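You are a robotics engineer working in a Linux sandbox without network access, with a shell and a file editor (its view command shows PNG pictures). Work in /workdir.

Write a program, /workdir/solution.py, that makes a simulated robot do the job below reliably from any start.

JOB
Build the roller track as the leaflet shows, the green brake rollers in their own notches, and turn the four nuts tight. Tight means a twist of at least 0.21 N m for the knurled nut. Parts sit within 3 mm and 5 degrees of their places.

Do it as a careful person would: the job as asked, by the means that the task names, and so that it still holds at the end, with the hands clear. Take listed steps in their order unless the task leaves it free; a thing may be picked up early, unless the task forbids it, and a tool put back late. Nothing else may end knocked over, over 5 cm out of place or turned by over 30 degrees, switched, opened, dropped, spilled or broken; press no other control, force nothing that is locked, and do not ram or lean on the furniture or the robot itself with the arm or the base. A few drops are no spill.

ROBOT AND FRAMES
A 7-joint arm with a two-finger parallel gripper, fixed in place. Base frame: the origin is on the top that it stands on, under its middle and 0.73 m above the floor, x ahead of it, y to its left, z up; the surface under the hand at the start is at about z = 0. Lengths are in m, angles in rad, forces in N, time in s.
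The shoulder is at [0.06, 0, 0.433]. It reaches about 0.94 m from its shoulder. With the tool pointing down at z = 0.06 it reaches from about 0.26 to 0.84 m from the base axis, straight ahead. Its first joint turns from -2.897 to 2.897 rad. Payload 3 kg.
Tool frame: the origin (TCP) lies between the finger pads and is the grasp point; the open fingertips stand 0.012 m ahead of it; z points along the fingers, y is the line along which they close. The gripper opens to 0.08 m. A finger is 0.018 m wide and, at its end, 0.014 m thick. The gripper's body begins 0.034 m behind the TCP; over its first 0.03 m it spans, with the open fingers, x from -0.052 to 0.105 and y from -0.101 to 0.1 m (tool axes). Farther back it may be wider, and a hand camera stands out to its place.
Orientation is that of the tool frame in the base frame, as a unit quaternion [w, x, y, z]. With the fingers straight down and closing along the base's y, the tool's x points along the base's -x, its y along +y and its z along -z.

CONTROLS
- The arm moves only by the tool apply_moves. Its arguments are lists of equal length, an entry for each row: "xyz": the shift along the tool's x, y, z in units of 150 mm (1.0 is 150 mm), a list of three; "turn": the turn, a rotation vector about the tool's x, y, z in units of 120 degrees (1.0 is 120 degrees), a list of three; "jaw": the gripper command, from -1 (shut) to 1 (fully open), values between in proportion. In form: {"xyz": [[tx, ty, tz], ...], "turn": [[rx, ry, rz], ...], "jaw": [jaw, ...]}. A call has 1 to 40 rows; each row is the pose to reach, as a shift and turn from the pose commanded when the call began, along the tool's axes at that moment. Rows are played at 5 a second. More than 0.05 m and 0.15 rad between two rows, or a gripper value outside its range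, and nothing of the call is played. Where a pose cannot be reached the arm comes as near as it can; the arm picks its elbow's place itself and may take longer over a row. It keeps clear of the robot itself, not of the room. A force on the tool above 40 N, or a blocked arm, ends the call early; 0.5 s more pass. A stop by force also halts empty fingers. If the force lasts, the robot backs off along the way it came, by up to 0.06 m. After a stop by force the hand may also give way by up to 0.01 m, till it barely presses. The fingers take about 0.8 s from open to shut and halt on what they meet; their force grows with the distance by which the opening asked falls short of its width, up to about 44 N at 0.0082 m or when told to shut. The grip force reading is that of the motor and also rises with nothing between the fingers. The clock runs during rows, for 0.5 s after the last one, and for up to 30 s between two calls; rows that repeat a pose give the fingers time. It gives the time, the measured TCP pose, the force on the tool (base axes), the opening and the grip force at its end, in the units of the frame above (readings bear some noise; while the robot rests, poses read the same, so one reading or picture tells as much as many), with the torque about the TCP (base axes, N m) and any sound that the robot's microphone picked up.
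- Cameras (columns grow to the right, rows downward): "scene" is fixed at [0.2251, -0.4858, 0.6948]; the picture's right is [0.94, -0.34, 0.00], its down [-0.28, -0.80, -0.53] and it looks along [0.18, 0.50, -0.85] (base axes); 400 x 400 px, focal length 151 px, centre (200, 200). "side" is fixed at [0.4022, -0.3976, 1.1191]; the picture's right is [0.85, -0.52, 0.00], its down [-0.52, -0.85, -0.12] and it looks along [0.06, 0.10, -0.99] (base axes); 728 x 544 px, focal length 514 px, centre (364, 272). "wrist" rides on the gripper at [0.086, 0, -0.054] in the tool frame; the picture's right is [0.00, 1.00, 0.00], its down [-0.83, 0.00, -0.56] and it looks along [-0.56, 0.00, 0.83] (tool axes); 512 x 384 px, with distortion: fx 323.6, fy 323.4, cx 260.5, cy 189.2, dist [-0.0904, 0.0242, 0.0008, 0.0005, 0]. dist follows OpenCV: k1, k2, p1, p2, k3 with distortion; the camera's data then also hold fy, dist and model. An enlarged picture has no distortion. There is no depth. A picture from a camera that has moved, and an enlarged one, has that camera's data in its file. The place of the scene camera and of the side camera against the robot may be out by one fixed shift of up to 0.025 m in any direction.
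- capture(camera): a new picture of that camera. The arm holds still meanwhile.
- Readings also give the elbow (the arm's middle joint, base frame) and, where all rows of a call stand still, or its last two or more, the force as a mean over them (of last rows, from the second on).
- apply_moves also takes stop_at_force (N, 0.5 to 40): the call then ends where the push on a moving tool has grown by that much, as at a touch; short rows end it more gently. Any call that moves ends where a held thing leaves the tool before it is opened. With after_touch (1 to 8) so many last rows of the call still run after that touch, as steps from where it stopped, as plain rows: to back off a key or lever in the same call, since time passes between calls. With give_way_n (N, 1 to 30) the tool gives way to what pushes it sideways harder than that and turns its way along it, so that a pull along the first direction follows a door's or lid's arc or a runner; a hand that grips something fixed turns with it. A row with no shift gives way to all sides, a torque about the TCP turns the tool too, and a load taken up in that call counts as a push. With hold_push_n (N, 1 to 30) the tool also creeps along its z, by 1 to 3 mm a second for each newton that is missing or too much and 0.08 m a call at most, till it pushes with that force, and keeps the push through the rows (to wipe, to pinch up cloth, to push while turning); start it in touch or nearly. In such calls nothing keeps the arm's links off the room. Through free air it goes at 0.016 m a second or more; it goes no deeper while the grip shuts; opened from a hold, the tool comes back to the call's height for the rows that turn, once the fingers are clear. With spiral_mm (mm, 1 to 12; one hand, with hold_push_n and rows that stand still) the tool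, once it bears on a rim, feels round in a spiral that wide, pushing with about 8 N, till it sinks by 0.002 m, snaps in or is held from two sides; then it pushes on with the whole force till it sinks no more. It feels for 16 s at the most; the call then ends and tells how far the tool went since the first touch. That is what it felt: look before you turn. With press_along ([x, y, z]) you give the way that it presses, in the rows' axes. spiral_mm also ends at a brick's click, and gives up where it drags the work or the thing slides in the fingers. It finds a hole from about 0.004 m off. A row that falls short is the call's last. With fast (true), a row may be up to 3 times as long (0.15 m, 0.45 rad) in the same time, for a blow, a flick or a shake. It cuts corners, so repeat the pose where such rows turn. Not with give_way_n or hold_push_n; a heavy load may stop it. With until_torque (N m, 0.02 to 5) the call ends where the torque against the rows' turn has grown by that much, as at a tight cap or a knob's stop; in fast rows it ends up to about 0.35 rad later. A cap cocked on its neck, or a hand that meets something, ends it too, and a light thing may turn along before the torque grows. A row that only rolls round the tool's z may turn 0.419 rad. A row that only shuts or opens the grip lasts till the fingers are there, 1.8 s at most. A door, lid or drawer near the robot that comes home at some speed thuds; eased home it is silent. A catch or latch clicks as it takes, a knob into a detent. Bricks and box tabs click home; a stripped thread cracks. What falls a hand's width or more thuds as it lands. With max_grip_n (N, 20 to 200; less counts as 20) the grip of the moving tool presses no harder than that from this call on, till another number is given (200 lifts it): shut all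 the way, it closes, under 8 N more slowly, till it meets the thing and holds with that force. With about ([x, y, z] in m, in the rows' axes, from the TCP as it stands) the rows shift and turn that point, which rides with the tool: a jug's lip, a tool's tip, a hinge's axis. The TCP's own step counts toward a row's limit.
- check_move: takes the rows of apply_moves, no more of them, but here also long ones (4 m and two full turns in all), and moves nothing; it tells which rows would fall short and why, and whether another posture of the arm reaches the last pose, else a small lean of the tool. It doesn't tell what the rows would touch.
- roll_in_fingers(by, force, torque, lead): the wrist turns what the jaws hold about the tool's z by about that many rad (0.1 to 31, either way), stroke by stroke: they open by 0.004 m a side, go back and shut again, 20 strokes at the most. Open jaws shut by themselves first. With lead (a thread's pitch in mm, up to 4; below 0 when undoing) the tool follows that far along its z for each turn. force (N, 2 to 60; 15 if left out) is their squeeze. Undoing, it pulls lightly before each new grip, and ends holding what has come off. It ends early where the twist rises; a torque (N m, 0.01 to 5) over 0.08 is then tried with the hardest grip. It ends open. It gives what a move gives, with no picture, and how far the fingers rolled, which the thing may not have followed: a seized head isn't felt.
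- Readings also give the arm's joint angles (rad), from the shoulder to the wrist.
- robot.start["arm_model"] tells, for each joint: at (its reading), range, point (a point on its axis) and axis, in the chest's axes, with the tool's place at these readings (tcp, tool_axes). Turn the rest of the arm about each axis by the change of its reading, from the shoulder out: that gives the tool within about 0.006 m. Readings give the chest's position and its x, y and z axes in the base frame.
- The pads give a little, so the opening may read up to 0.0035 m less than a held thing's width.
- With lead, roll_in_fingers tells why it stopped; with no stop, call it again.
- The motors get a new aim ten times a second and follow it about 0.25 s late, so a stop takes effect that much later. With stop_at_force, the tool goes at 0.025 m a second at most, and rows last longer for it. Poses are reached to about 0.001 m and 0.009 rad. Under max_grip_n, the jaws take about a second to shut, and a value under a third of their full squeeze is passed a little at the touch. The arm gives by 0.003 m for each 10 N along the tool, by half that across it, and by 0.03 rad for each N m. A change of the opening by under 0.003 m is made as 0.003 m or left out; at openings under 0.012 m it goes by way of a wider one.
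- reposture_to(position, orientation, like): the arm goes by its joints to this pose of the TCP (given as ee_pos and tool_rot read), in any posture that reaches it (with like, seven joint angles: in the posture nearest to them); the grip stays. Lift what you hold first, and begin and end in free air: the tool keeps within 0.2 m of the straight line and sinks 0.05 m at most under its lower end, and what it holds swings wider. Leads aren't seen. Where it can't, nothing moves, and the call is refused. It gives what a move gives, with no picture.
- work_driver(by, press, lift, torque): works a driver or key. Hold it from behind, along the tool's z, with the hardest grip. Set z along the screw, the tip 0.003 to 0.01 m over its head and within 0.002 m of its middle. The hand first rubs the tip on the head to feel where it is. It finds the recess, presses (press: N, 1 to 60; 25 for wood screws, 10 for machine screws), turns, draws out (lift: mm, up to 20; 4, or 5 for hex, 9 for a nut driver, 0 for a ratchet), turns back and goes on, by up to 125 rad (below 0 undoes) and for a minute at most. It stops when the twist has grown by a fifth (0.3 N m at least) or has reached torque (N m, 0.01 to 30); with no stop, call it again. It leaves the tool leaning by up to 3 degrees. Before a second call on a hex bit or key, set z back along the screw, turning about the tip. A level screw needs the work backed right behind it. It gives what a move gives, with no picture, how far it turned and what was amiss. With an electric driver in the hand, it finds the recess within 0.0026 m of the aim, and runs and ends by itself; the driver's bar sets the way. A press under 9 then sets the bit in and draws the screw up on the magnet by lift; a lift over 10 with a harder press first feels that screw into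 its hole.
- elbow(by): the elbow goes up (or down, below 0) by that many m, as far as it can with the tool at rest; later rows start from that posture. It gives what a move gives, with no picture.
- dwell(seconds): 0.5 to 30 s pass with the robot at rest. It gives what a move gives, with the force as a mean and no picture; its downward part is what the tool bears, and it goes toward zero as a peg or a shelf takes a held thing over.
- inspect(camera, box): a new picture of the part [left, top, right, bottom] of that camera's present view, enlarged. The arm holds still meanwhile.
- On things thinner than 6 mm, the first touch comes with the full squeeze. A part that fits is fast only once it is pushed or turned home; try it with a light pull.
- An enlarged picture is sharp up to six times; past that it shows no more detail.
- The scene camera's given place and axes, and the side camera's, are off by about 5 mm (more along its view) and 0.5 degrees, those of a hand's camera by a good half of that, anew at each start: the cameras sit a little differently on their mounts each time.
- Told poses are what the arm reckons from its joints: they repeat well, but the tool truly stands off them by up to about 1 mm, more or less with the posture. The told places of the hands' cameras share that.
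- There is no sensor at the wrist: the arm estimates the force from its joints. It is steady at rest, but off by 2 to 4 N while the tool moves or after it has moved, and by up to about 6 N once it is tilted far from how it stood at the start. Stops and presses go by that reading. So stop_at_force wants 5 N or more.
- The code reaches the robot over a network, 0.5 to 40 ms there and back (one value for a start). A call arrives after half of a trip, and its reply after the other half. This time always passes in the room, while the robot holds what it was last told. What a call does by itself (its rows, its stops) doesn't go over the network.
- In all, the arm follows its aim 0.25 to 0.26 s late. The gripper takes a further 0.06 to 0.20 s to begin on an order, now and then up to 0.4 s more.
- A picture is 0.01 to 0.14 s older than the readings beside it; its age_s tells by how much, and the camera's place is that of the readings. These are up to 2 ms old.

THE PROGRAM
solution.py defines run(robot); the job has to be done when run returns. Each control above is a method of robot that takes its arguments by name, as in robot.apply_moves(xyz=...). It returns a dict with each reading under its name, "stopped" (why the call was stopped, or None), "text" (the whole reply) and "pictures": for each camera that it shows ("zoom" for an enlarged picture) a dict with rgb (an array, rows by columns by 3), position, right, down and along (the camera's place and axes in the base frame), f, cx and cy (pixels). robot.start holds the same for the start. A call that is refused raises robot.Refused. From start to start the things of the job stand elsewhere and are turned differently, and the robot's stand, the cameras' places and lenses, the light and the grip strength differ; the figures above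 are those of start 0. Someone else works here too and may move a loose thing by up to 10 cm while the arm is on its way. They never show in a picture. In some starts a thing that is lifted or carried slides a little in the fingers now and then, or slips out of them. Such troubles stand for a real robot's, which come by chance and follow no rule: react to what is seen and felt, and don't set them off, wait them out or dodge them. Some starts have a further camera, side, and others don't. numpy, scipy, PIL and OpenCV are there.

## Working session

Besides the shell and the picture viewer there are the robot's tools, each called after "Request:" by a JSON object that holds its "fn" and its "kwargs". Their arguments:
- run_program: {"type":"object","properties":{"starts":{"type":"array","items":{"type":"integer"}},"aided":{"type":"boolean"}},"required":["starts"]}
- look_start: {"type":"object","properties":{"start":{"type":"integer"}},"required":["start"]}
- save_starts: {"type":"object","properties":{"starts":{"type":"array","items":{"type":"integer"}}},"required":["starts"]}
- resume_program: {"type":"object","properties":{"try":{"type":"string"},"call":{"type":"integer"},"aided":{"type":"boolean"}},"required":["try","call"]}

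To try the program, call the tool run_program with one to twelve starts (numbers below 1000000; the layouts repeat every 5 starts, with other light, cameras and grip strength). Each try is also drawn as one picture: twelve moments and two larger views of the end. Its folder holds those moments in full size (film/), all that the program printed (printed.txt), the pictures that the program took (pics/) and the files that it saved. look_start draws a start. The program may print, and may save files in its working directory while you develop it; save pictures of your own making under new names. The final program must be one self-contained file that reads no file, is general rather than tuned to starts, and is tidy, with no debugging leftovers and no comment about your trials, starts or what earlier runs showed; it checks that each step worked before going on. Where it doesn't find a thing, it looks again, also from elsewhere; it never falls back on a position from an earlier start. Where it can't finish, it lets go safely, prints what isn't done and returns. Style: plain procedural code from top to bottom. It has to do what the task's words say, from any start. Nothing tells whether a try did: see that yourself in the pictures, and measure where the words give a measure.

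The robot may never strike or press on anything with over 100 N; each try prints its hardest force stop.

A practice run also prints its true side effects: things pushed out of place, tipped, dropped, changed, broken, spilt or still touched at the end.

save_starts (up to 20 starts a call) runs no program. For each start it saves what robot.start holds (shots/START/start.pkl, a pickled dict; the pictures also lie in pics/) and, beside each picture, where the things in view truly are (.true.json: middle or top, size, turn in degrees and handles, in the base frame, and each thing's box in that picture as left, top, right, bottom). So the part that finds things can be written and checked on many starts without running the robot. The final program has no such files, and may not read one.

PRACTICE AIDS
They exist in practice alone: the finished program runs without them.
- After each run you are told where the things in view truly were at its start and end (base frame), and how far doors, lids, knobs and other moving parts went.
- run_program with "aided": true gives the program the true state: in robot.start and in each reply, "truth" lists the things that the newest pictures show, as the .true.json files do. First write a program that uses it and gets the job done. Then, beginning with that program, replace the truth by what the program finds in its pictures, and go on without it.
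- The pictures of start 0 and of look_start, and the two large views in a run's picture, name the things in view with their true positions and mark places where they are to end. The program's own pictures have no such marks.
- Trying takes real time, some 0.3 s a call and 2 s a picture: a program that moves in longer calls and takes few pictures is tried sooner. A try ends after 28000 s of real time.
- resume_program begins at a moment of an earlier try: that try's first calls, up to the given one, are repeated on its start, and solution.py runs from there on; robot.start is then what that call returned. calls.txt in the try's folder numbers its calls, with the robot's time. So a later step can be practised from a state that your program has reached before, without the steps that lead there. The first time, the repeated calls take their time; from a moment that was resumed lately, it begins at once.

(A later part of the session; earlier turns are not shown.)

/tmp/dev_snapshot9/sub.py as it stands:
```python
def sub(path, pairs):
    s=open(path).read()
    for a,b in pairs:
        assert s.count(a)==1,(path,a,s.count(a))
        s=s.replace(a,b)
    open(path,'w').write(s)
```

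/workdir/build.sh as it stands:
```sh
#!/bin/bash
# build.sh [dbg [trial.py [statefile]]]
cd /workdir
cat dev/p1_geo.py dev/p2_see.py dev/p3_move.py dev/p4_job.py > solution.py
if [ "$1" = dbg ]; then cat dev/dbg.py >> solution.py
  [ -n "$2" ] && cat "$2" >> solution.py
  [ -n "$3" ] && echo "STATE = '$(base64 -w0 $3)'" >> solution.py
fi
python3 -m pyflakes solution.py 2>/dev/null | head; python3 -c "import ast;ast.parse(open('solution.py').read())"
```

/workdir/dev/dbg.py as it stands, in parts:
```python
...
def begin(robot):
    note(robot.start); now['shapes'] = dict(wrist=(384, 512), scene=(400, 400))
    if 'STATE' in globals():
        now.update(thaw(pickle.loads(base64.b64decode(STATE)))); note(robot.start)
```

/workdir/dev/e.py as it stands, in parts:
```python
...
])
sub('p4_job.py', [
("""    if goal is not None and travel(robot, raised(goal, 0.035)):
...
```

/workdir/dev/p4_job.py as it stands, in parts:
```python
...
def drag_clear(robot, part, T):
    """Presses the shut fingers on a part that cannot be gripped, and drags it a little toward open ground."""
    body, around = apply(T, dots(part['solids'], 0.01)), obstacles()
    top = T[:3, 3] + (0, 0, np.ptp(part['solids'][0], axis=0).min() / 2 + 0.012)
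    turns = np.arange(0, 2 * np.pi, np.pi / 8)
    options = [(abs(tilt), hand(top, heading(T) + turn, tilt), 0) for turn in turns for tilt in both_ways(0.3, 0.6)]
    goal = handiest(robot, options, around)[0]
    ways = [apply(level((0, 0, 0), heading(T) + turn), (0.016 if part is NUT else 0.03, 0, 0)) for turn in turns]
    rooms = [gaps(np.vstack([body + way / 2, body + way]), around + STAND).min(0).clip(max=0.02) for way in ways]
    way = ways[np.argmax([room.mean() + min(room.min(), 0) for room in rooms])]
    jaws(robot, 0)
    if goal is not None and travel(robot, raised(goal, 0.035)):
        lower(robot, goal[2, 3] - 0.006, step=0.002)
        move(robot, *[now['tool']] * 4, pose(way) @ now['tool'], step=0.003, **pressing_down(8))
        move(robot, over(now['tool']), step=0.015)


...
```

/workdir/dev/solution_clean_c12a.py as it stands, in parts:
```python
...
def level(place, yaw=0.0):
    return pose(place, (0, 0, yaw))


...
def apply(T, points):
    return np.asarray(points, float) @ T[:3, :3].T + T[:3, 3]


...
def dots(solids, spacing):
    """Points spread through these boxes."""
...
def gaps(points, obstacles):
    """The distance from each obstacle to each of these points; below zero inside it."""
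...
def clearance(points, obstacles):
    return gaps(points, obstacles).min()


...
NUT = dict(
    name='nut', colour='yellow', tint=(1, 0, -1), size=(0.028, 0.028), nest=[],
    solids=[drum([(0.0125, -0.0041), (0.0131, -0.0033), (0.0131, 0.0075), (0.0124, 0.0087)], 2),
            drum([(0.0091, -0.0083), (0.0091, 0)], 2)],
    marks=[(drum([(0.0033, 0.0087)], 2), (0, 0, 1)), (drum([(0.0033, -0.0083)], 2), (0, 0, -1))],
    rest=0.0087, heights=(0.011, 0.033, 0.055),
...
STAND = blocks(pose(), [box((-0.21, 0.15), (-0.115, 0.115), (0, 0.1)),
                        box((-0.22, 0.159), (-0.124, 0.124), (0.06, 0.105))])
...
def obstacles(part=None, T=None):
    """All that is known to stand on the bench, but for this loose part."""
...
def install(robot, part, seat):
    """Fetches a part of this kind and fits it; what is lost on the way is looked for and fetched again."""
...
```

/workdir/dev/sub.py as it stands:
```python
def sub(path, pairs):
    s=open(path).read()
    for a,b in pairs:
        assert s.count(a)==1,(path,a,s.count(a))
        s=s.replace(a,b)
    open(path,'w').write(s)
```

```bash
cd /workdir; ./lg 063_start97 715 806 175 | grep -v -E 'view [0-9]+ wrist' | head -110
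```

```text
[ 715 1005.3] . apply 3 [661.2,-285.7,109.1,92.8,-0.2,-0.0] w 0.036 F [-0.4,0.5,0.0] M -0.19 G 0.0
[ 716 1006.4] . apply 1 [661.2,-285.7,109.0,92.8,-0.2,-0.0] w 0.08 F [-0.4,0.6,0.0] M -0.18 G 0.1
[ 716 1006.4] <- tighten (True,0.36)
[ 716 1006.4] sits_right (,nut,[186.0,-81.0,71.0,0.0,0.0,0.0])
[ 717 1006.4] fit ((view70),nut,[661.0,-286.1,71.0,-0.2,0.0,0.0]) -> ([661.5,-286.2,73.4,-0.2,0.0,0.0],0.8442)
[ 717 1006.4] <- sits_right True
[ 717 1006.4] <- install True
[ 717 1006.4] install (,nut,[186.0,81.0,71.0,0.0,0.0,0.0])
[ 717 1006.4] locate (,nut,[12.1,-155.5,8.7,78.4,0.0,0.0])
[ 718 1012.0] . apply 25 [-108.9,-245.9,134.4,89.8,-0.2,0.0] w 0.08 F [-0.3,-0.8,0.6] M -0.07 G 0.1 q [-2.5,0.2,0.1,2.9,-0.9,0.0,-3.1] 
[ 719 1012.0] stock (view71,(nut)) nut [12,-156,9,52]
[ 719 1012.0] <- locate ([11.8,-156.1,8.7,51.8,0.0,0.0],(view71))
[ 719 1012.0] pick (,nut,[11.8,-156.1,8.7,51.8,0.0,0.0],(view71))
[ 720 1012.0] handiest [11.8,-160.1,17.3,90.0,-22.9,0.0] 0.04
[ 721 1015.2] . apply 8 [11.9,-173.7,49.3,89.6,-22.6,0.2] w 0.08 F [-0.6,-1.7,1.6] M -0.04 G 0.0 q [-2.0,0.5,-0.0,2.9,-1.1,0.2,-2.5] 
[ 722 1015.2] fit ((view72),nut,[11.8,-156.1,8.7,51.8,0.0,0.0]) -> ([12.0,-154.2,8.7,51.8,0.0,0.0],0.8966)
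[ 723 1016.5] . apply 1 [12.0,-173.7,49.5,90.1,-22.6,0.1] w 0.04 F [-0.2,-0.7,0.9] M 0.01 G 0.0
[ 724 1017.2] . apply 1 [11.8,-170.2,44.8,90.2,-23.2,-0.2] w 0.04 F [0.5,-0.7,2.2] M 0.0 G 0.1
[ 725 1019.1] . apply 8 s9 [11.9,-161.3,24.6,90.2,-23.0,-0.2] w 0.04 F [0.4,-1.5,0.4] M 0.13 G 0.1 q [-1.9,0.7,-0.2,2.8,-1.2,0.1,-2.4] 
[ 726 1019.8] . apply 1 [12.5,-174.9,57.5,89.9,-22.8,-0.1] w 0.04 F [-1.8,-2.9,1.2] M -0.27 G 0.1
[ 727 1019.8] handiest [12.0,-154.2,27.1,96.8,-34.4,0.0] 0.012
[ 728 1021.0] . apply 1 [12.0,-175.0,57.2,89.9,-22.8,-0.1] w 0.0 F [-1.5,-2.9,1.6] M -0.23 G 15.0
[ 729 1022.8] . apply 6 [11.6,-154.4,61.6,96.4,-34.5,0.4] w 0.0 F [-1.5,-2.7,4.3] M -0.03 G 15.6 q [-2.2,0.5,0.2,2.9,-0.9,0.5,-2.7] 
[ 730 1026.9] . apply 21 s9 [12.0,-154.6,32.3,96.4,-34.4,0.3] w 0.0 F [0.1,-3.7,6.0] M -0.06 G 15.5 q [-2.1,0.6,0.1,2.8,-1.0,0.4,-2.6] stopped in row 18: TOUCH
[ 731 1029.5] . apply 10 {'hold_push_n': 8,'press_along': [0.5645137746032189,-0.004313249494588056,0.8254123782461852]} [-3.5,-156.5,32.2,96.5,-34.4,0.2] w 0.0 F [1.0,-2.1,6.
[ 732 1031.7] . apply 5 [-3.4,-157.5,105.5,96.4,-34.5,0.3] w 0.0 F [-2.6,-2.9,1.0] M -0.35 G 15.6 q [-2.2,0.3,0.3,2.9,-0.7,0.6,-2.9] 
[ 732 1031.7] <- pick False
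[ 733 1033.2] . apply 1 [-3.4,-157.0,105.3,96.4,-34.5,0.3] w 0.08 F [-3.1,-3.3,1.1] M -0.37 G 0.0
[ 733 1033.2] search (,nut,[11.8,-156.1,8.7,51.8,0.0,0.0])
[ 734 1035.4] . apply 8 [-3.1,-312.0,222.5,90.0,-0.1,-0.1] w 0.08 F [-0.8,0.1,0.1] M -0.13 G 0.0 q [-2.1,-0.2,0.4,3.0,0.3,0.4,-3.5] 
[ 735 1036.8] . repos 0 {'position': [-0.0031,-0.312,0.2225],'orientation': [0.001,-0.707,0.707,0.0],'like': [-1.6979999999999997,np.float64(-0.19606558654095324),0,2.976,0.25
[ 736 1036.8] detect_astray ((view73),nut,[11.8,-156.1,33.0,0.0,0.0,0.0],1.5,0.35)
[ 736 1036.8] <- detect_astray ([-2.9,-169.2,22.6,-0.0,-1.3,1.3])
[ 736 1036.8] examine (,nut,[-2.9,-169.2,22.6,-0.0,-1.3,1.3])
[ 737 1042.0] . apply 5 [49.5,-304.5,148.9,90.0,-0.1,-0.1] w 0.08 F [-1.1,-1.4,0.1] M 0.07 G 0.1 q [-1.7,0.1,0.0,3.0,-0.1,0.0,-3.1] 
[ 739 1043.8] . apply 6 [-62.3,-276.7,148.1,89.8,0.1,0.2] w 0.08 F [0.1,-3.2,0.8] M -0.17 G 0.0 q [-2.1,0.1,0.0,3.0,-0.3,0.0,-3.3] 
[ 741 1045.4] . apply 5 [-136.3,-230.9,148.7,89.8,0.2,-0.1] w 0.08 F [-0.4,-2.2,-0.7] M -0.16 G 0.0 q [-2.6,0.1,0.2,3.0,-0.4,0.0,-3.6] 
[ 742 1045.4] detect_astray ((view74,view75,view76),nut,[-2.9,-169.2,22.6,-0.0,-1.3,1.3],0.057,0.45)
[ 742 1045.4] <- detect_astray ([-3.0,-157.1,9.0,52.0,0.6,0.1])
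[ 742 1045.4] <- examine ([-3.0,-157.1,9.0,52.0,0.6,0.1],(view74,view75,view76))
[ 742 1045.4] <- search ([-3.0,-157.1,9.0,52.0,0.6,0.1],(view74,view75,view76))
[ 742 1045.4] pick (,nut,[-3.0,-157.1,9.0,52.0,0.6,0.1],(view74,view75,view76))
[ 743 1045.4] handiest [-3.2,-161.1,17.6,87.1,-22.9,0.0] 0.04
[ 744 1062.0] . apply 8 [-3.6,-174.6,49.8,87.2,-23.4,-0.1] w 0.08 F [-1.1,-2.6,2.2] M -0.1 G 0.1 q [-1.9,0.5,-0.1,2.9,-0.7,0.1,-2.8] 
[ 745 1062.0] fit ((view77),nut,[-3.0,-157.1,8.7,52.0,0.0,0.0]) -> ([-2.7,-155.3,8.7,52.0,0.0,0.0],0.8947)
[ 746 1063.2] . apply 1 [-3.8,-174.5,50.0,87.1,-23.2,-0.1] w 0.04 F [-1.6,-2.3,2.1] M -0.11 G 0.0
[ 747 1064.1] . apply 1 [-3.4,-171.0,45.6,87.0,-22.8,0.1] w 0.04 F [-2.6,-0.9,3.4] M -0.21 G 0.1
[ 748 1066.0] . apply 8 s9 [-3.1,-162.0,24.3,87.0,-22.8,0.1] w 0.04 F [-2.0,-4.6,2.1] M -0.1 G 0.2 q [-1.8,0.7,-0.2,2.9,-0.8,-0.0,-2.7] 
[ 749 1066.7] . apply 1 [-3.7,-175.5,56.5,87.1,-23.0,-0.1] w 0.04 F [-2.0,-1.8,1.2] M -0.17 G 0.1
[ 750 1066.7] handiest [-2.7,-155.3,27.1,97.0,-34.4,0.0] 0.012
[ 751 1067.9] . apply 1 [-3.7,-175.6,56.3,87.1,-23.0,-0.1] w 0.0 F [-1.7,-1.7,1.4] M -0.19 G 15.9
[ 752 1069.6] . apply 6 [-2.8,-154.9,61.7,96.9,-34.2,-0.2] w 0.0 F [-1.2,-3.6,2.7] M 0.03 G 16.0 q [-2.0,0.5,0.0,2.9,-0.7,0.4,-2.9] 
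[ 753 1073.7] . apply 21 s9 [-2.7,-155.7,32.0,96.9,-34.3,-0.1] w 0.0 F [-2.6,-3.3,2.0] M -0.18 G 15.6 q [-1.9,0.6,-0.0,2.8,-0.8,0.4,-2.8] stopped in row 18: TOUCH
[ 754 1076.2] . apply 10 {'hold_push_n': 8,'press_along': [0.563129689389068,0.0013200039600119173,0.8263674791024372]} [-18.0,-157.0,32.0,96.9,-34.3,-0.2] w 0.0 F [0.7,-2.3,6
[ 755 1077.8] . apply 5 [-18.9,-157.0,105.9,96.9,-34.2,-0.2] w 0.0 F [-2.2,-2.3,1.7] M -0.4 G 15.6 q [-2.0,0.3,0.1,2.9,-0.6,0.5,-3.0] 
[ 755 1077.8] <- pick False
[ 756 1079.1] . apply 1 [-18.9,-156.9,105.7,96.9,-34.3,-0.2] w 0.0798 F [-2.1,-2.2,1.7] M -0.38 G 0.0
[ 756 1079.1] search (,nut,[-3.0,-157.1,9.0,52.0,0.6,0.1])
[ 757 1081.2] . apply 8 [-21.0,-306.6,222.4,89.8,0.1,0.4] w 0.0798 F [-1.2,-0.4,1.0] M -0.15 G 0.0 q [-1.9,-0.2,0.1,3.0,0.1,0.4,-3.4] 
[ 758 1081.2] detect_astray ((view78),nut,[-3.0,-157.1,33.0,0.0,0.0,0.0],1.5,0.35)
[ 758 1081.2] <- detect_astray ([-17.9,-179.9,32.9,0.0,-2.0,-2.7])
[ 758 1081.2] examine (,nut,[-17.9,-179.9,32.9,0.0,-2.0,-2.7])
[ 759 1085.0] . apply 5 [20.8,-303.5,158.8,89.8,0.2,-0.3] w 0.0798 F [1.1,-0.3,-0.7] M 0.05 G 0.0 q [-1.9,0.1,0.2,3.0,-0.1,0.1,-3.2] 
[ 761 1086.5] . apply 5 [-79.6,-273.8,159.4,89.8,0.0,0.0] w 0.0798 F [-0.3,0.1,0.3] M -0.16 G 0.1 q [-2.1,0.1,0.1,3.0,-0.1,0.1,-3.6] 
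[ 763 1088.1] . apply 5 [-143.2,-229.0,158.7,89.8,0.0,0.2] w 0.0798 F [0.5,-2.3,-0.2] M 0.04 G 0.0 q [-2.7,0.1,0.3,3.0,-0.3,0.1,-3.7] 
[ 764 1088.1] detect_astray ((view79,view80,view81),nut,[-17.9,-179.9,32.9,0.0,-2.0,-2.7],0.057,0.45)
[ 764 1088.1] <- detect_astray ([-17.6,-158.5,8.8,84.3,-0.7,1.1])
[ 764 1088.1] <- examine ([-17.6,-158.5,8.8,84.3,-0.7,1.1],(view79,view80,view81))
[ 764 1088.1] <- search ([-17.6,-158.5,8.8,84.3,-0.7,1.1],(view79,view80,view81))
[ 764 1088.1] pick (,nut,[-17.6,-158.5,8.8,84.3,-0.7,1.1],(view79,view80,view81))
[ 765 1088.1] handiest [-17.2,-162.5,17.4,95.9,-22.9,0.0] 0.04
[ 766 1105.0] . apply 8 [-16.4,-175.6,50.9,96.0,-23.3,-0.0] w 0.0798 F [-1.2,-1.1,2.1] M -0.09 G 0.2 q [-2.1,0.5,-0.0,2.8,-1.1,0.2,-2.6] 
[ 767 1105.0] fit ((view82),nut,[-17.6,-158.5,8.7,84.3,0.0,0.0]) -> ([-18.0,-156.2,8.7,84.3,0.0,0.0],0.9649)
[ 768 1106.7] . apply 1 [-16.4,-175.6,50.0,96.0,-23.2,-0.1] w 0.0398 F [-1.4,-2.1,2.0] M -0.1 G 0.1
[ 769 1107.4] . apply 1 [-16.1,-171.9,45.4,96.0,-23.1,-0.1] w 0.0398 F [-2.1,-1.8,1.3] M -0.06 G 0.1
[ 770 1109.3] . apply 8 s9 [-17.6,-163.5,24.4,96.1,-22.5,-0.2] w 0.0398 F [-0.3,-1.8,1.8] M 0.15 G 0.0 q [-2.0,0.7,-0.2,2.8,-1.4,0.1,-2.4] 
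[ 771 1110.1] . apply 1 [-15.5,-176.4,56.4,96.1,-22.5,-0.2] w 0.0398 F [-0.5,-3.1,1.9] M -0.11 G 0.0
[ 772 1110.1] handiest [-18.0,-156.2,27.1,106.8,-34.4,0.0] 0.012
[ 773 1111.4] . apply 1 [-15.7,-176.9,56.3,96.1,-22.5,-0.2] w 0.0 F [-0.2,-2.5,1.1] M -0.03 G 15.5
[ 774 1113.3] . apply 7 [-18.7,-156.1,61.9,106.6,-34.7,0.2] w 0.0 F [-1.8,-3.1,1.4] M -0.11 G 15.9 q [-2.1,0.5,0.1,2.8,-1.0,0.5,-2.8] 
[ 775 1117.3] . apply 21 s9 [-17.7,-156.1,32.1,106.7,-34.6,0.1] w 0.0 F [-1.4,-3.7,1.4] M -0.01 G 15.8 q [-2.1,0.6,0.1,2.8,-1.1,0.5,-2.7] stopped in row 17: TOUCH
[ 776 1119.4] . apply 10 {'hold_push_n': 8,'press_along': [0.5678678060125627,-0.0012958626385602967,0.8231187494125622]} [-25.1,-155.9,32.1,106.6,-34.5,0.0] w 0.0 F [-1.4,-3.
[ 777 1120.9] . apply 5 [-24.7,-155.1,107.4,106.7,-34.5,0.0] w 0.0 F [-2.5,-3.0,0.6] M -0.43 G 0.0 q [-2.2,0.3,0.2,2.9,-0.8,0.6,-3.0] 
[ 777 1120.9] <- pick False
[ 778 1122.4] . apply 1 [-25.0,-155.5,106.9,106.6,-34.5,0.0] w 0.08 F [-3.2,-2.6,0.2] M -0.31 G 0.1
[ 778 1122.4] search (,nut,[-17.6,-158.5,8.8,84.3,-0.7,1.1])
[ 779 1124.5] . apply 8 [-38.5,-301.0,222.5,89.8,0.0,0.2] w 0.08 F [-0.6,-1.3,0.2] M -0.1 G 0.0 q [-2.1,-0.2,0.3,3.0,0.1,0.4,-3.6] 
[ 780 1124.5] detect_astray ((view83),nut,[-17.6,-158.5,33.0,0.0,0.0,0.0],1.5,0.35)
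[ 780 1124.5] <- detect_astray ([-22.1,-169.4,22.3,-0.0,0.5,-1.5])
[ 780 1124.5] examine (,nut,[-22.1,-169.4,22.3,-0.0,0.5,-1.5])
[ 781 1127.7] . apply 5 [9.9,-299.1,148.0,89.8,-0.1,-0.1] w 0.08 F [0.8,-0.9,0.2] M 0.12 G 0.0 q [-2.0,0.1,0.1,3.0,-0.4,0.0,-3.0] 
[ 783 1129.4] . apply 6 [-91.2,-262.1,147.8,89.8,-0.0,-0.2] w 0.08 F [-0.1,-0.8,1.3] M -0.08 G 0.1 q [-2.3,0.1,0.1,3.0,-0.4,0.0,-3.4] 
[ 785 1131.0] . apply 5 [-153.5,-217.1,148.8,89.8,-0.0,-0.2] w 0.08 F [0.4,-2.1,-1.3] M -0.03 G 0.1 q [-2.6,0.1,0.1,3.0,-0.4,0.0,-3.7] 
[ 786 1131.0] detect_astray ((view84,view85,view86),nut,[-22.1,-169.4,22.3,-0.0,0.5,-1.5],0.057,0.45)
[ 786 1131.0] <- detect_astray ([-20.9,-157.9,8.6,75.0,0.2,1.1])
[ 786 1131.0] <- examine ([-20.9,-157.9,8.6,75.0,0.2,1.1],(view84,view85,view86))
[ 786 1131.0] <- search ([-20.9,-157.9,8.6,75.0,0.2,1.1],(view84,view85,view86))
[ 786 1131.0] pick (,nut,[-20.9,-157.9,8.6,75.0,0.2,1.1],(view84,view85,view86))
[ 787 1131.0] check 9 would fall short: row 9 (row 9: the arm would meet the robot's body; short by 0.006 m and 0.0 rad; no clear posture reaches the last pose from here; it d
[ 788 1131.0] check 9 would fall short: row 9 (row 9: the arm would meet the robot's body; short by 0.01 m and 0.0 rad; no clear posture reaches the last pose from here; it do
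[ 789 1131.0] check 9 would fall short: row 9 (row 9: the arm would meet the robot's body; short by 0.006 m and 0.0 rad; no clear posture reaches the last pose from here; it d
[ 790 1131.0] handiest [-21.8,-168.4,16.8,85.2,-17.2,0.0] 0.04
[ 791 1144.0] . apply 8 [-23.3,-178.8,49.1,85.0,-17.2,0.3] w 0.08 F [0.2,-1.1,1.5] M 0.05 G 0.0 q [-1.8,0.6,-0.3,2.9,-0.7,-0.1,-2.8] 
[ 792 1144.0] fit ((view87),nut,[-20.9,-157.9,8.7,75.0,0.0,0.0]) -> ([-21.4,-157.1,8.7,75.0,0.0,0.0],0.8462)
[ 793 1145.1] . apply 1 [-23.3,-178.8,49.3,85.3,-17.2,0.3] w 0.0399 F [0.0,-0.6,1.4] M 0.04 G 0.1
[ 794 1145.8] . apply 1 [-23.5,-176.0,46.0,85.3,-17.2,0.2] w 0.0399 F [-0.8,-1.3,2.2] M -0.05 G 0.0
[ 795 1146.5] . apply 1 [-22.4,-176.8,46.0,85.4,-17.0,-0.2] w 0.0399 F [-0.7,-1.0,2.5] M -0.09 G 0.1
[ 796 1148.7] . apply 8 s9 [-22.7,-168.2,20.7,85.0,-16.9,-0.2] w 0.0399 F [-0.3,-1.1,1.8] M 0.02 G 0.0 q [-1.7,0.7,-0.3,2.9,-0.7,-0.2,-2.8] 
[ 797 1149.8] . apply 1 [-22.6,-168.3,20.8,85.0,-16.9,-0.2] w 0.0257 F [0.3,-2.4,2.5] M -0.03 G 19.9
[ 798 1151.4] . apply 2 [-23.2,-174.4,51.8,85.1,-17.4,-0.2] w 0.0257 F [-0.4,-2.0,1.9] M -0.19 G 19.3
```

```bash
cd /workdir; grep -h -E 'above 40|40 N|blocked' runs/063_start*/log.txt | grep -v check | cut -c1-260 | head -20
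```

```text
[ 397  518.3]    . apply 14  [288.0, -286.4, 78.8, 54.9, 0.3, 0.2] w 0.0277 F [1.0, 0.6, 0.8] M 0.1 G 27.7 q [-0.9, 0.5, -0.1, 2.7, -0.4, -0.1, -1.5] stopped in row 7: the force on the tool passed its limit at 40 N (the readings are from after the stop); the c
[ 396  518.7]    . apply 14  [289.1, -285.3, 80.3, 58.6, -0.6, 0.1] w 0.0272 F [-0.5, 1.6, 2.5] M 0.01 G 22.6 q [-1.0, 0.5, -0.0, 2.7, -0.6, -0.0, -1.4] stopped in row 7: the force on the tool passed its limit at 40 N (the readings are from after the stop); th
[ 485  678.1]    . apply 14  [289.0, -123.1, 79.1, 52.5, 0.1, 0.1] w 0.0274 F [-2.6, -0.5, 4.1] M 0.31 G 23.2 q [-0.4, 0.5, -0.1, 3.0, -0.1, -0.3, -1.3] stopped in row 7: the force on the tool passed its limit at 40 N (the readings are from after the stop); th
[ 379  522.9]    . apply 14  [289.0, -286.2, 78.7, 52.3, -0.3, -0.2] w 0.0259 F [0.4, 0.6, 1.8] M 0.4 G 21.9 q [-1.0, 0.5, -0.0, 2.7, -0.6, -0.0, -1.3] stopped in row 7: the force on the tool passed its limit at 40 N (the readings are from after the stop); the
[ 463  672.9]    . apply 14  [289.0, -125.3, 79.6, 91.3, -0.2, -0.0] w 0.0266 F [0.8, -1.0, 1.8] M 0.25 G 30.3 q [-0.4, 0.5, -0.2, 3.0, -0.2, -0.3, -1.9] stopped in row 5: the force on the tool passed its limit at 40 N (the readings are from after the stop); t
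[ 465  677.4]    . apply 14  [289.8, -123.7, 77.6, 44.0, 0.0, 0.0] w 0.037 F [0.9, -0.5, 1.4] M -0.1 G 0.1 q [-0.5, 0.5, -0.0, 3.0, -0.0, -0.3, -1.3] stopped in row 8: the force on the tool passed its limit at 40 N (the readings are from after the stop); the c
[ 482  664.5]    . apply 14  [289.1, -124.0, 78.5, 64.9, -0.2, -0.3] w 0.0271 F [2.6, -2.4, 1.9] M 0.09 G 22.2 q [-0.3, 0.5, -0.3, 3.0, -0.4, -0.3, -1.3] stopped in row 7: the force on the tool passed its limit at 40 N (the readings are from after the stop); t
[ 484  668.8]    . apply 14  [288.9, -125.6, 78.9, 88.7, -0.2, 0.2] w 0.0274 F [-0.2, 0.3, -2.5] M 0.0 G 23.9 q [-0.2, 0.5, -0.4, 3.0, -0.6, -0.3, -1.6] stopped in row 5: the force on the tool passed its limit at 40 N (the readings are from after the stop); th
[ 506  706.0]    . apply 14  [288.2, -124.1, 77.8, 42.7, 0.1, 0.0] w 0.036 F [1.1, 0.2, -0.1] M -0.07 G 0.1 q [-0.3, 0.5, -0.2, 3.0, -0.3, -0.3, -1.0] stopped in row 8: the force on the tool passed its limit at 40 N (the readings are from after the stop); the 
[ 536  735.8]    . apply 14  [290.1, -285.7, 79.6, 47.4, -0.5, 0.0] w 0.0257 F [-0.5, 0.3, -0.3] M 0.02 G 18.8 q [-0.9, 0.5, 0.1, 2.7, 0.4, -0.1, -2.1] stopped in row 7: the force on the tool passed its limit at 40 N (the readings are from after the stop); the
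[ 776 1119.4]    . apply 10 {'hold_push_n': 8, 'press_along': [0.5678678060125627, -0.0012958626385602967, 0.8231187494125622]} [-25.1, -155.9, 32.1, 106.6, -34.5, 0.0] w 0.0 F [-1.4, -3.5, 2.0] M -0.24 G 0.1 q [-2.1, 0.6, 0.0, 2.8, -1.1, 0.5, -2.7] stopped in
```

```bash
cd /workdir; grep -E '^\[ 776 ' runs/063_start97/log.txt | cut -c1-700; sed -n '725p;776p' runs/063_start97/calls.txt | cut -c1-400; for r in runs/05[89]* runs/06*; do n=$(grep -c "'hold_push_n': 8" $r/log.txt 2>/dev/null); [ "$n" != 0 ] && echo $r $n; done; ./lg 063_start102 644 692 170 | grep -v -E 'view [0-9]+ wrist' | head -70
```

```text
[ 776 1119.4]    . apply 10 {'hold_push_n': 8, 'press_along': [0.5678678060125627, -0.0012958626385602967, 0.8231187494125622]} [-25.1, -155.9, 32.1, 106.6, -34.5, 0.0] w 0.0 F [-1.4, -3.5, 2.0] M -0.24 G 0.1 q [-2.1, 0.6, 0.0, 2.8, -1.1, 0.5, -2.7] stopped in row 8: the force on the tool passed its limit at 40 N (the readings are from after the stop); the commanded pose is now the measured one 
725 1019.1 s apply_moves
776 1119.4 s apply_moves
runs/058_start65 9
runs/063_start102 1
runs/063_start97 3
[ 644 923.1] fit ((view70),nut,[660.9,-284.8,71.0,0.1,0.0,0.0]) -> ([660.8,-285.0,71.6,0.1,0.0,0.0],0.6806)
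[ 644 923.1] <- sits_right True
[ 644 923.1] <- install True
[ 644 923.1] install (,nut,[186.0,81.0,71.0,0.0,0.0,0.0])
[ 644 923.1] locate (,nut,[11.5,-155.2,8.7,79.5,0.0,0.0])
[ 645 928.9] . apply 25 [-108.5,-245.1,135.0,90.3,-0.2,-0.0] w 0.08 F [1.0,0.7,-0.9] M 0.08 G 0.1 q [-2.5,0.2,0.1,2.9,-0.9,0.0,-3.1] 
[ 646 928.9] stock (view71,(nut)) nut [12,-155,9,52]
[ 646 928.9] <- locate ([12.0,-155.2,8.7,52.4,0.0,0.0],(view71))
[ 646 928.9] pick (,nut,[12.0,-155.2,8.7,52.4,0.0,0.0],(view71))
[ 647 928.9] handiest [12.0,-159.2,17.3,90.0,-22.9,0.0] 0.04
[ 648 932.3] . apply 8 [12.3,-173.6,48.7,89.7,-22.7,0.1] w 0.08 F [0.8,0.7,2.0] M 0.05 G 0.1 q [-2.1,0.6,-0.0,2.9,-1.1,0.2,-2.5] 
[ 649 932.3] fit ((view72),nut,[12.0,-155.2,8.7,52.4,0.0,0.0]) -> ([11.3,-155.6,8.7,52.4,0.0,0.0],0.8833)
[ 650 933.5] . apply 1 [12.2,-173.7,48.8,89.7,-22.7,0.1] w 0.0401 F [0.2,0.6,2.2] M 0.04 G 0.1
[ 651 934.3] . apply 1 [11.2,-171.7,44.8,90.2,-22.7,-0.0] w 0.0401 F [-1.8,-0.1,-0.1] M 0.01 G 0.0
[ 652 936.4] . apply 8 s9 [10.7,-161.7,22.6,90.2,-22.8,0.1] w 0.0401 F [-2.2,1.3,1.5] M -0.04 G 0.0 q [-1.9,0.7,-0.1,2.8,-1.3,0.1,-2.3] 
[ 653 937.1] . apply 1 [10.9,-174.8,54.8,90.3,-22.7,0.1] w 0.0401 F [-1.7,0.0,1.4] M -0.21 G 0.1
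[ 654 937.1] handiest [11.3,-155.6,27.1,97.4,-34.4,-0.0] 0.012
[ 655 938.3] . apply 1 [10.9,-174.8,54.6,89.7,-22.7,0.1] w 0.0 F [-2.4,-0.1,1.4] M -0.22 G 27.3
[ 656 940.1] . apply 6 [11.3,-155.8,62.1,97.5,-34.6,0.1] w 0.0 F [-2.4,2.5,0.9] M 0.05 G 27.2 q [-2.2,0.5,0.2,2.8,-0.9,0.5,-2.7] 
[ 657 944.1] . apply 21 s9 [11.2,-156.0,31.9,97.4,-34.5,0.1] w 0.0 F [-2.0,-0.2,4.2] M 0.11 G 27.4 q [-2.1,0.6,0.1,2.8,-1.0,0.5,-2.6] stopped in row 17: TOUCH
[ 658 946.6] . apply 10 {'hold_push_n': 8,'press_along': [0.5658272827436718,-0.0009598291504109846,0.8245232348641941]} [-3.3,-158.1,31.9,97.9,-34.5,-0.3] w 0.0 F [2.7,4
[ 659 948.3] . apply 6 [-3.8,-157.8,105.8,97.9,-34.4,-0.1] w 0.0 F [0.3,0.2,0.5] M -0.33 G 26.8 q [-2.3,0.3,0.3,2.9,-0.7,0.6,-2.9] 
[ 659 948.3] <- pick False
[ 660 949.9] . apply 1 [-3.9,-157.9,105.6,97.8,-34.6,-0.1] w 0.08 F [0.3,0.2,0.6] M -0.34 G 0.1
[ 660 949.9] search (,nut,[12.0,-155.2,8.7,52.4,0.0,0.0])
[ 661 952.0] . apply 8 [-4.0,-311.0,222.0,90.0,-0.2,-0.1] w 0.08 F [-0.1,0.9,0.0] M -0.01 G 0.0 q [-2.2,-0.2,0.5,3.0,0.3,0.4,-3.5] 
[ 662 953.5] . repos 0 {'position': [-0.004,-0.311,0.222],'orientation': [0.002,-0.707,0.707,0.001],'like': [-1.694,np.float64(-0.1968376570532195),0,2.976,0.267,0.38,-3.
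[ 663 953.5] detect_astray ((view73),nut,[12.0,-155.2,33.0,0.0,0.0,0.0],1.5,0.35)
[ 663 953.5] <- detect_astray ([-2.9,-159.7,11.5,88.8,1.5,1.1])
[ 663 953.5] examine (,nut,[-2.9,-159.7,11.5,88.8,1.5,1.1])
[ 664 958.6] . apply 5 [47.8,-299.9,136.9,90.3,0.0,0.0] w 0.08 F [-0.4,-1.2,1.4] M 0.08 G 0.1 q [-1.6,0.2,-0.0,3.0,-0.0,-0.0,-3.2] 
[ 666 960.4] . apply 6 [-67.8,-270.6,136.9,90.0,0.0,0.0] w 0.08 F [-0.4,0.2,-1.5] M 0.1 G 0.1 q [-2.1,0.2,-0.0,3.0,-0.4,-0.0,-3.3] 
[ 668 962.0] . apply 5 [-141.1,-221.7,137.0,90.0,0.2,0.0] w 0.08 F [-1.6,3.1,1.2] M 0.01 G 0.1 q [-2.5,0.2,0.0,3.0,-0.6,-0.0,-3.4] 
[ 669 962.0] detect_astray ((view74,view75,view76),nut,[-2.9,-159.7,11.5,88.8,1.5,1.1],0.057,0.45)
[ 669 962.0] <- detect_astray ([-2.9,-157.7,9.0,0.0,0.3,1.8])
[ 669 962.0] <- examine ([-2.9,-157.7,9.0,0.0,0.3,1.8],(view74,view75,view76))
[ 669 962.0] <- search ([-2.9,-157.7,9.0,0.0,0.3,1.8],(view74,view75,view76))
[ 669 962.0] pick (,nut,[-2.9,-157.7,9.0,0.0,0.3,1.8],(view74,view75,view76))
[ 670 962.0] handiest [-3.2,-161.7,17.6,85.7,-22.9,-0.0] 0.04
[ 671 981.0] . apply 8 [-4.4,-175.7,50.2,85.8,-23.0,-0.1] w 0.08 F [-1.5,1.0,3.8] M 0.09 G 0.0 q [-1.9,0.5,-0.1,2.9,-0.7,0.1,-2.8] 
[ 672 981.0] fit ((view77),nut,[-2.9,-157.7,8.7,0.0,0.0,0.0]) -> ([-3.2,-157.9,8.7,0.0,0.0,0.0],0.7718)
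[ 673 982.3] . apply 1 [-4.5,-175.7,50.4,85.8,-22.9,-0.1] w 0.0399 F [-1.3,1.0,3.4] M 0.08 G 0.1
[ 674 983.0] . apply 1 [-5.0,-173.3,45.1,85.8,-22.9,-0.1] w 0.0399 F [-1.2,1.3,1.2] M 0.11 G 0.1
[ 675 983.7] . apply 1 [-3.4,-173.6,45.2,85.8,-22.9,-0.1] w 0.0399 F [-1.1,1.6,3.0] M 0.13 G 0.0
[ 676 984.4] . apply 1 [-4.9,-173.3,45.1,85.8,-22.9,-0.1] w 0.0399 F [-0.1,0.2,1.0] M 0.12 G 0.1
[ 677 986.6] . apply 8 s9 [-3.6,-162.5,17.5,85.8,-22.9,-0.1] w 0.0399 F [-1.0,1.0,1.4] M 0.08 G 0.2 q [-1.8,0.7,-0.2,2.9,-0.7,-0.0,-2.8] 
[ 678 987.5] . apply 1 [-3.6,-162.5,17.6,85.8,-22.9,-0.1] w 0.0255 F [-0.2,1.2,3.2] M 0.08 G 35.0
[ 679 989.6] . apply 2 [-3.5,-169.3,48.1,85.8,-23.0,-0.1] w 0.0255 F [0.1,0.9,0.7] M -0.09 G 34.9
[ 679 989.6] <- pick True
[ 679 989.6] set_down ()
[ 680 989.6] handiest [256.8,-390.3,17.2,13.4,-22.9,0.0] 0.0375
[ 681 992.9] . apply 15 [234.5,-372.6,104.7,19.2,-22.7,0.6] w 0.0 F [-1.8,2.9,2.4] M -0.1 G 27.5 q [-1.4,0.4,0.3,2.5,1.0,0.3,-2.5] stopped in row 12: the held thing left 
[ 682 994.0] . apply 1 [234.4,-372.5,104.6,19.3,-22.7,0.5] w 0.037 F [-1.3,3.1,1.9] M -0.07 G 0.0
[ 683 994.9] . apply 2 [223.4,-376.1,131.8,19.3,-22.7,0.6] w 0.037 F [-1.0,-0.2,2.4] M 0.2 G 0.0
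[ 684 996.0] . apply 1 [223.4,-376.3,132.2,19.3,-22.7,0.5] w 0.0796 F [-2.1,-1.6,2.7] M 0.19 G 0.1
[ 684 996.0] <- set_down [238.8,-371.0,95.8,19.5,0.2,0.6]
[ 684 996.0] search (,nut,[238.8,-371.0,95.8,19.5,0.2,0.6])
[ 685 999.0] . apply 12 [239.6,-450.9,221.9,90.2,-0.0,0.2] w 0.0796 F [-1.4,0.4,0.5] M -0.13 G 0.1 q [-1.2,0.2,0.0,2.4,-0.0,0.5,-2.8] 
[ 686 999.0] detect_astray ((view78),nut,[238.8,-371.0,33.0,0.0,0.0,0.0],1.5,0.35)
[ 686 999.0] <- detect_astray ([194.1,-338.7,21.1,0.0,-1.7,-1.0])
[ 686 999.0] examine (,nut,[194.1,-338.7,21.1,0.0,-1.7,-1.0])
[ 687 1004.4] . apply 7 [251.6,-310.7,148.2,90.0,-0.2,-0.3] w 0.0796 F [0.6,-1.0,1.2] M 0.12 G 0.1 q [-1.1,0.2,0.1,2.8,-0.1,0.1,-2.6] 
[ 689 1005.8] . apply 4 [194.4,-311.9,146.7,90.2,0.1,0.1] w 0.0796 F [0.4,1.6,1.2] M -0.06 G 0.1
[ 691 1007.2] . apply 4 [136.3,-312.3,146.6,90.2,0.1,0.1] w 0.0796 F [-0.5,-0.2,2.1] M 0.04 G 0.1
[ 692 1007.2] detect_astray ((view79,view80,view81),nut,[194.1,-338.7,21.1,0.0,-1.7,-1.0],0.057,0.45)
[ 692 1007.2] <- detect_astray ([191.1,-328.8,8.4,90.1,-0.7,0.5])
[ 692 1007.2] <- examine ([191.1,-328.8,8.4,90.1,-0.7,0.5],(view79,view80,view81))
[ 692 1007.2] <- search ([191.1,-328.8,8.4,90.1,-0.7,0.5],(view79,view80,view81))
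[ 692 1007.2] pick (,nut,[191.1,-328.8,8.4,90.1,-0.7,0.5],(view79,view80,view81))
```

```bash
cd /workdir; cat dev/trial.py | head -30; ls runs/063_start97/*.state | tail -3; cd dev; python3 - <<'E'
from sub import sub
sub('p4_job.py', [("""    body, around = apply(T, dots(part['solids'], 0.01)), obstacles()
    top =""", """    def freedom(way):
        room = gaps(np.vstack([body + way / 2, body + way]), around + STAND).min(0).clip(max=0.02)
        return room.mean() + min(room.min(), 0) + 0.05 * min(clearance(body + way, STAND), 0.08)

    body, around = apply(T, dots(part['solids'], 0.01)), obstacles()
    top ="""),
("""    rooms = [gaps(np.vstack([body + way / 2, body + way]), around + STAND).min(0).clip(max=0.02) for way in ways]
    way = ways[np.argmax([room.mean() + min(room.min(), 0) for room in rooms])]
""", """    way = max(ways, key=freedom)
""")])
E
grep -n -A20 'def drag_clear' p4_job.py
```

```text
runs/063_start97/s0414.state
runs/063_start97/s0527.state
runs/063_start97/s0717.state
239:def drag_clear(robot, part, T):
240-    """Presses the shut fingers on a part that cannot be gripped, and drags it a little toward open ground."""
241-    def freedom(way):
242-        room = gaps(np.vstack([body + way / 2, body + way]), around + STAND).min(0).clip(max=0.02)
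243-        return room.mean() + min(room.min(), 0) + 0.05 * min(clearance(body + way, STAND), 0.08)
244-
245-    body, around = apply(T, dots(part['solids'], 0.01)), obstacles()
246-    top = T[:3, 3] + (0, 0, np.ptp(part['solids'][0], axis=0).min() / 2 + 0.012)
247-    turns = np.arange(0, 2 * np.pi, np.pi / 8)
248-    options = [(abs(tilt), hand(top, heading(T) + turn, tilt), 0) for turn in turns for tilt in both_ways(0.3, 0.6)]
249-    goal = handiest(robot, options, around)[0]
250-    ways = [apply(level((0, 0, 0), heading(T) + turn), (0.016 if part is NUT else 0.03, 0, 0)) for turn in turns]
251-    way = max(ways, key=freedom)
252-    jaws(robot, 0)
253-    if goal is not None and travel(robot, raised(goal, 0.035)):
254-        lower(robot, goal[2, 3] - 0.006, step=0.002)
255-        move(robot, *[now['tool']] * 4, pose(way) @ now['tool'], step=0.003, **pressing_down(8))
256-        move(robot, over(now['tool']), step=0.015)
257-
258-
259-def last_look(robot, part, expected, views, around):cat: dev/trial.py: No such file or directory
```

```bash
cd /workdir; ls dev/*.py | tr '\n' ' '; cat > dev/t_last.py <<'E'
def trial(robot):
    begin(robot)
    print(install(robot, NUT, level((0.186, 0.081, 0.071))))
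E
./build.sh dbg dev/t_last.py runs/063_start97/s0717.state
```

```text
dev/base.py dev/dbg.py dev/e.py dev/e1.py dev/e2.py dev/e3.py dev/e4.py dev/e5.py dev/e6.py dev/e7.py dev/e8.py dev/e9.py dev/fit0.py dev/kin.py dev/mont.py dev/mot.py dev/o1.py dev/o10.py dev/o11.py dev/o12.py dev/o13.py dev/o14.py dev/o15.py dev/o16.py dev/o17.py dev/o18.py dev/o19.py dev/o2.py dev/o20.py dev/o21.py dev/o22.py dev/o23.py dev/o24.py dev/o25.py dev/o26.py dev/o3.py dev/o4.py dev/o5.py dev/o6.py dev/o7.py dev/o8.py dev/o9.py dev/o_80.py dev/o_81.py dev/o_exp.py dev/o_exp2.py dev/o_ph.py dev/off.py dev/p1_geo.py dev/p2_see.py dev/p3_move.py dev/p4_job.py dev/show.py dev/solution_clean_c12a.py dev/sub.py dev/t.py dev/t2.py dev/t3.py dev/t4.py dev/t5.py dev/t6.py dev/t7.py dev/t_a.py dev/t_b.py dev/t_c.py dev/t_d.py dev/t_e.py dev/t_f.py dev/t_flip.py dev/t_flip2.py dev/t_flip3.py dev/t_g.py dev/t_h.py dev/t_i.py dev/t_n.py dev/t_r.py dev/t_rail.py dev/t_rail2.py dev/t_s.py dev/t_t.py dev/t_u.py dev/t_v.py dev/t_w.py dev/t_x.py dev/tri.py dev/tw.py dev/vis.py 
```

Request:
{"fn": "resume_program", "kwargs": {"try": "063_start97", "call": 717}}

```text
start 97: the program ran to its end; ended at 1384 s after 234 calls; force stops 0; side effects: none; picture: runs/064_start97/film.png
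truly, at the start (base frame, m): steel roller middle [0.213, -0.208, 0.026], turned 0.0 degrees; steel roller middle [0.783, -0.208, 0.026], turned 0.0 degrees; steel roller middle [0.121, -0.208, 0.026], turned 0.0 degrees; green brake roller middle [0.829, -0.208, 0.026], turned 0.0 degrees; steel roller middle [0.737, -0.208, 0.026], turned 0.0 degrees; steel roller middle [0.075, -0.208, 0.026], turned 0.0 degrees; green brake roller middle [0.875, -0.208, 0.026], turned 0.0 degrees; steel roller middle [0.167, -0.208, 0.026], turned 0.0 degrees; end stop middle [-0.045, -0.25, 0.038], turned 0.0 degrees; guide rail middle [0.256, -0.392, 0.009], turned 13.0 degrees; guide rail middle [0.726, -0.342, 0.009], turned -2.0 degrees; knurled nut middle [0.018, -0.32, 0.009], turned -85.0 degrees; knurled nut middle [0.015, -0.374, 0.009], turned -110.0 degrees; knurled nut middle [0.015, -0.255, 0.009], turned -73.0 degrees; knurled nut middle [0.011, -0.156, 0.009], turned -111.0 degrees
truly, at the end (base frame, m): steel roller middle [0.483, -0.204, 0.037], turned 0.0 degrees; steel roller middle [0.525, -0.205, 0.036], turned 0.0 degrees; steel roller middle [0.358, -0.205, 0.036], turned 0.0 degrees; green brake roller middle [0.567, -0.205, 0.036], turned 0.0 degrees; steel roller middle [0.61, -0.204, 0.036], turned 0.0 degrees; steel roller middle [0.315, -0.204, 0.036], turned 0.0 degrees; green brake roller middle [0.441, -0.205, 0.037], turned 0.0 degrees; steel roller middle [0.399, -0.206, 0.036], turned 0.0 degrees; end stop middle [0.639, -0.206, 0.048], turned 0.0 degrees; guide rail middle [0.474, -0.286, 0.054], turned 0.0 degrees; guide rail middle [0.474, -0.124, 0.054], turned 0.0 degrees; knurled nut middle [0.289, -0.124, 0.071], turned -95.0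 degrees; knurled nut middle [0.289, -0.286, 0.071], turned -114.0 degrees; knurled nut middle [0.661, -0.286, 0.071], turned -55.0 degrees; knurled nut middle [0.661, -0.124, 0.071], turned 173.0 degrees; track leaflet middle [0.572, 0.057, 0.133], turned -5.0 degrees
15 pick nut, [11.7, -155.9, 8.7, 55.9, 0.0, 0.0],  -> False
25 search nut, [11.7, -155.9, 8.7, 55.9, 0.0, 0.0]) -> ([11.8, -161.1, 9.1, -0.0, 1.7
39 set_down  -> [261.1, -389.4, 8.7, 13.2, 0.3
47 search nut, [261.1, -389.4, 8.7, 13.2, 0.3, 0.0]) -> ([259.0, -389.1, 9.5, 108.5, -
True
clock 1384.0 calls 234 views 14 real 1833 j5 (1.236, 8)
```

```bash
cd /workdir; ./lg 064_start97 3 40 210 | grep -v -E 'view [0-9]+ wrist|detect_astray|examine' | head -50
```

```text
[ 3 1012.0] handiest [11.7,-159.9,17.3,90.0,-22.9,0.0] 0.04
[ 4 1014.8] . apply 8 [11.4,-174.7,49.2,90.0,-22.8,-0.1] w 0.08 F [0.4,-2.3,1.7] M 0.02 G 0.2 q [-2.0,0.5,-0.0,2.9,-1.1,0.2,-2.5] 
[ 5 1014.8] fit ((view2),nut,[11.7,-155.9,8.7,55.9,0.0,0.0]) -> ([12.1,-154.8,8.7,55.9,0.0,0.0],0.9298)
[ 6 1016.0] . apply 1 [11.6,-174.4,48.9,90.0,-22.8,-0.1] w 0.04 F [-0.1,-2.2,1.2] M 0.04 G 0.1
[ 7 1016.7] . apply 1 [11.8,-170.2,45.5,90.0,-22.7,-0.2] w 0.04 F [-0.7,-1.4,0.8] M -0.08 G 0.0
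[ 8 1018.8] . apply 8 s9 [12.5,-161.1,23.5,89.8,-23.0,0.4] w 0.04 F [-1.2,-1.7,0.0] M -0.05 G 0.0 q [-1.9,0.7,-0.2,2.8,-1.2,0.1,-2.3] 
[ 9 1019.6] . apply 1 [12.8,-175.0,55.8,89.9,-23.0,0.3] w 0.04 F [-0.9,-0.6,3.8] M -0.33 G 0.1
[ 10 1019.6] handiest [12.1,-154.8,27.1,-79.1,34.4,0.0] 0.012
[ 11 1020.9] . apply 1 [12.7,-175.0,55.5,89.8,-23.1,0.3] w 0.0 F [-0.9,-0.7,3.7] M -0.32 G 15.7
[ 12 1027.3] . apply 29 [12.2,-154.4,61.9,-78.9,34.3,-0.1] w 0.0 F [-0.8,-2.8,2.0] M -0.23 G 15.9 q [-0.9,0.6,-0.4,2.9,0.7,0.4,-0.7] 
[ 13 1031.4] . apply 21 s9 [12.1,-154.4,32.2,-78.8,34.3,0.1] w 0.0 F [-2.6,-2.5,3.7] M -0.16 G 15.6 q [-1.0,0.7,-0.3,2.8,0.8,0.3,-0.8] stopped in row 18: TOUCH
[ 14 1033.9] . apply 10 {'hold_push_n': 8,'press_along': [-0.5633031523071785,-0.0019100649422079674,0.8262480924351427]} [14.5,-170.2,33.4,-78.8,34.3,0.1] w 0.0 F [-2.2,-3.6,9.6] M -0.22 G 15.7 q [-1.0,0.7,-0.
[ 15 1035.4] . apply 5 [14.6,-170.2,104.7,-78.9,34.2,0.2] w 0.0 F [-0.9,-1.3,2.2] M -0.4 G 15.5 q [-0.7,0.4,-0.7,2.9,0.5,0.5,-0.6] 
[ 15 1035.4] <- pick False
[ 16 1036.8] . apply 1 [14.7,-170.3,104.5,-79.0,34.4,0.2] w 0.08 F [-1.0,-1.1,2.3] M -0.36 G 0.0
[ 16 1036.8] search (,nut,[11.7,-155.9,8.7,55.9,0.0,0.0])
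[ 17 1042.3] . apply 25 [-3.7,-311.7,222.5,90.2,0.2,0.0] w 0.08 F [-1.0,-3.1,0.0] M -0.33 G 0.1 q [-1.2,-0.2,-0.7,3.0,-0.4,0.4,-3.1] 
[ 18 1043.9] . repos 0 {'position': [-0.0037,-0.3117,0.2225],'orientation': [0.001,0.708,-0.706,0.001],'like': [-1.8980000000000001,np.float64(-0.18823530595705212),0,2.969,-0.429,0.394,-3.058]} [-3.7,-311.7,22
[ 20 1048.9] . apply 6 [78.6,-303.8,148.2,90.1,0.2,0.0] w 0.08 F [0.3,0.2,0.0] M -0.02 G 0.0 q [-1.5,0.1,-0.0,3.0,0.1,0.0,-3.1] 
[ 22 1050.7] . apply 6 [-36.8,-287.6,148.7,89.8,0.1,-0.2] w 0.08 F [-0.1,-1.8,0.7] M -0.08 G 0.1 q [-2.0,0.1,0.0,3.0,-0.1,0.0,-3.4] 
[ 24 1052.3] . apply 5 [-119.8,-245.2,148.4,90.0,-0.2,0.3] w 0.08 F [1.3,-2.6,-0.6] M -0.07 G 0.0 q [-2.4,0.1,0.1,3.0,-0.4,0.0,-3.5] 
[ 25 1052.3] <- search ([11.8,-161.1,9.1,-0.0,1.7,-0.1],(view4,view5,view6))
[ 25 1052.3] pick (,nut,[11.8,-161.1,9.1,-0.0,1.7,-0.1],(view4,view5,view6))
[ 26 1052.3] handiest [11.0,-165.0,17.7,79.3,-22.9,0.0] 0.04
[ 27 1067.6] . apply 8 [8.6,-178.3,50.5,79.2,-23.0,-0.1] w 0.08 F [-1.2,-0.8,2.3] M -0.04 G 0.0 q [-1.9,0.5,-0.1,2.9,-0.5,0.1,-2.9] 
[ 28 1067.6] fit ((view7),nut,[11.8,-161.1,8.7,-0.0,0.0,0.0]) -> ([12.0,-159.4,8.7,-0.0,0.0,0.0],0.7807)
[ 29 1069.0] . apply 1 [8.5,-178.3,50.6,79.2,-23.0,-0.1] w 0.04 F [-1.2,-0.7,2.3] M 0.0 G 0.1
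[ 30 1069.7] . apply 1 [9.4,-175.0,44.9,79.2,-23.0,-0.1] w 0.04 F [-1.0,-2.7,2.3] M 0.07 G 0.0
[ 31 1071.8] . apply 8 s9 [11.3,-163.5,18.2,79.2,-23.0,-0.1] w 0.04 F [-1.4,-2.0,1.1] M 0.05 G 0.1 q [-1.8,0.7,-0.1,2.9,-0.5,-0.0,-2.8] 
[ 32 1072.9] . apply 1 [11.3,-163.5,18.1,79.2,-23.0,-0.1] w 0.027 F [-1.4,-2.1,1.2] M 0.05 G 20.2
[ 33 1074.8] . apply 2 [9.7,-171.4,48.4,79.2,-23.0,-0.1] w 0.027 F [-1.2,-3.1,0.6] M -0.33 G 19.8
[ 33 1074.8] <- pick True
[ 33 1074.8] set_down ()
[ 34 1074.8] handiest [257.1,-390.9,17.7,13.2,-23.0,0.0] 0.039
[ 35 1078.8] . apply 15 [257.4,-390.2,32.8,13.2,-22.8,0.0] w 0.027 F [-0.8,-2.9,1.8] M 0.05 G 20.0 q [-1.9,0.8,0.5,2.5,0.0,-0.0,-1.7] 
[ 36 1081.5] . apply 10 s9 [257.1,-390.3,18.1,13.2,-22.6,0.0] w 0.027 F [-1.6,-3.0,3.5] M 0.09 G 19.7 q [-1.8,0.9,0.5,2.4,0.0,-0.0,-1.7] stopped in row 10: TOUCH
[ 37 1082.4] . apply 1 [257.1,-390.3,18.0,13.2,-22.6,0.0] w 0.0371 F [-0.9,-3.4,2.3] M 0.08 G 0.0
[ 38 1083.3] . apply 2 [246.0,-392.8,46.1,13.3,-22.6,-0.1] w 0.0371 F [-0.5,-2.2,2.5] M -0.15 G 0.1
[ 39 1084.5] . apply 1 [246.0,-392.7,45.9,13.2,-22.8,0.0] w 0.08 F [-0.5,-2.1,2.6] M -0.15 G 0.2
[ 39 1084.5] <- set_down [261.1,-389.4,8.7,13.2,0.3,0.0]
[ 39 1084.5] search (,nut,[261.1,-389.4,8.7,13.2,0.3,0.0])
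[ 40 1087.8] . apply 14 [260.5,-469.6,222.2,89.8,-0.2,-0.1] w 0.08 F [0.7,-1.4,0.6] M -0.22 G 0.0 q [-2.0,0.4,0.8,2.3,-0.5,0.6,-2.4] 
```

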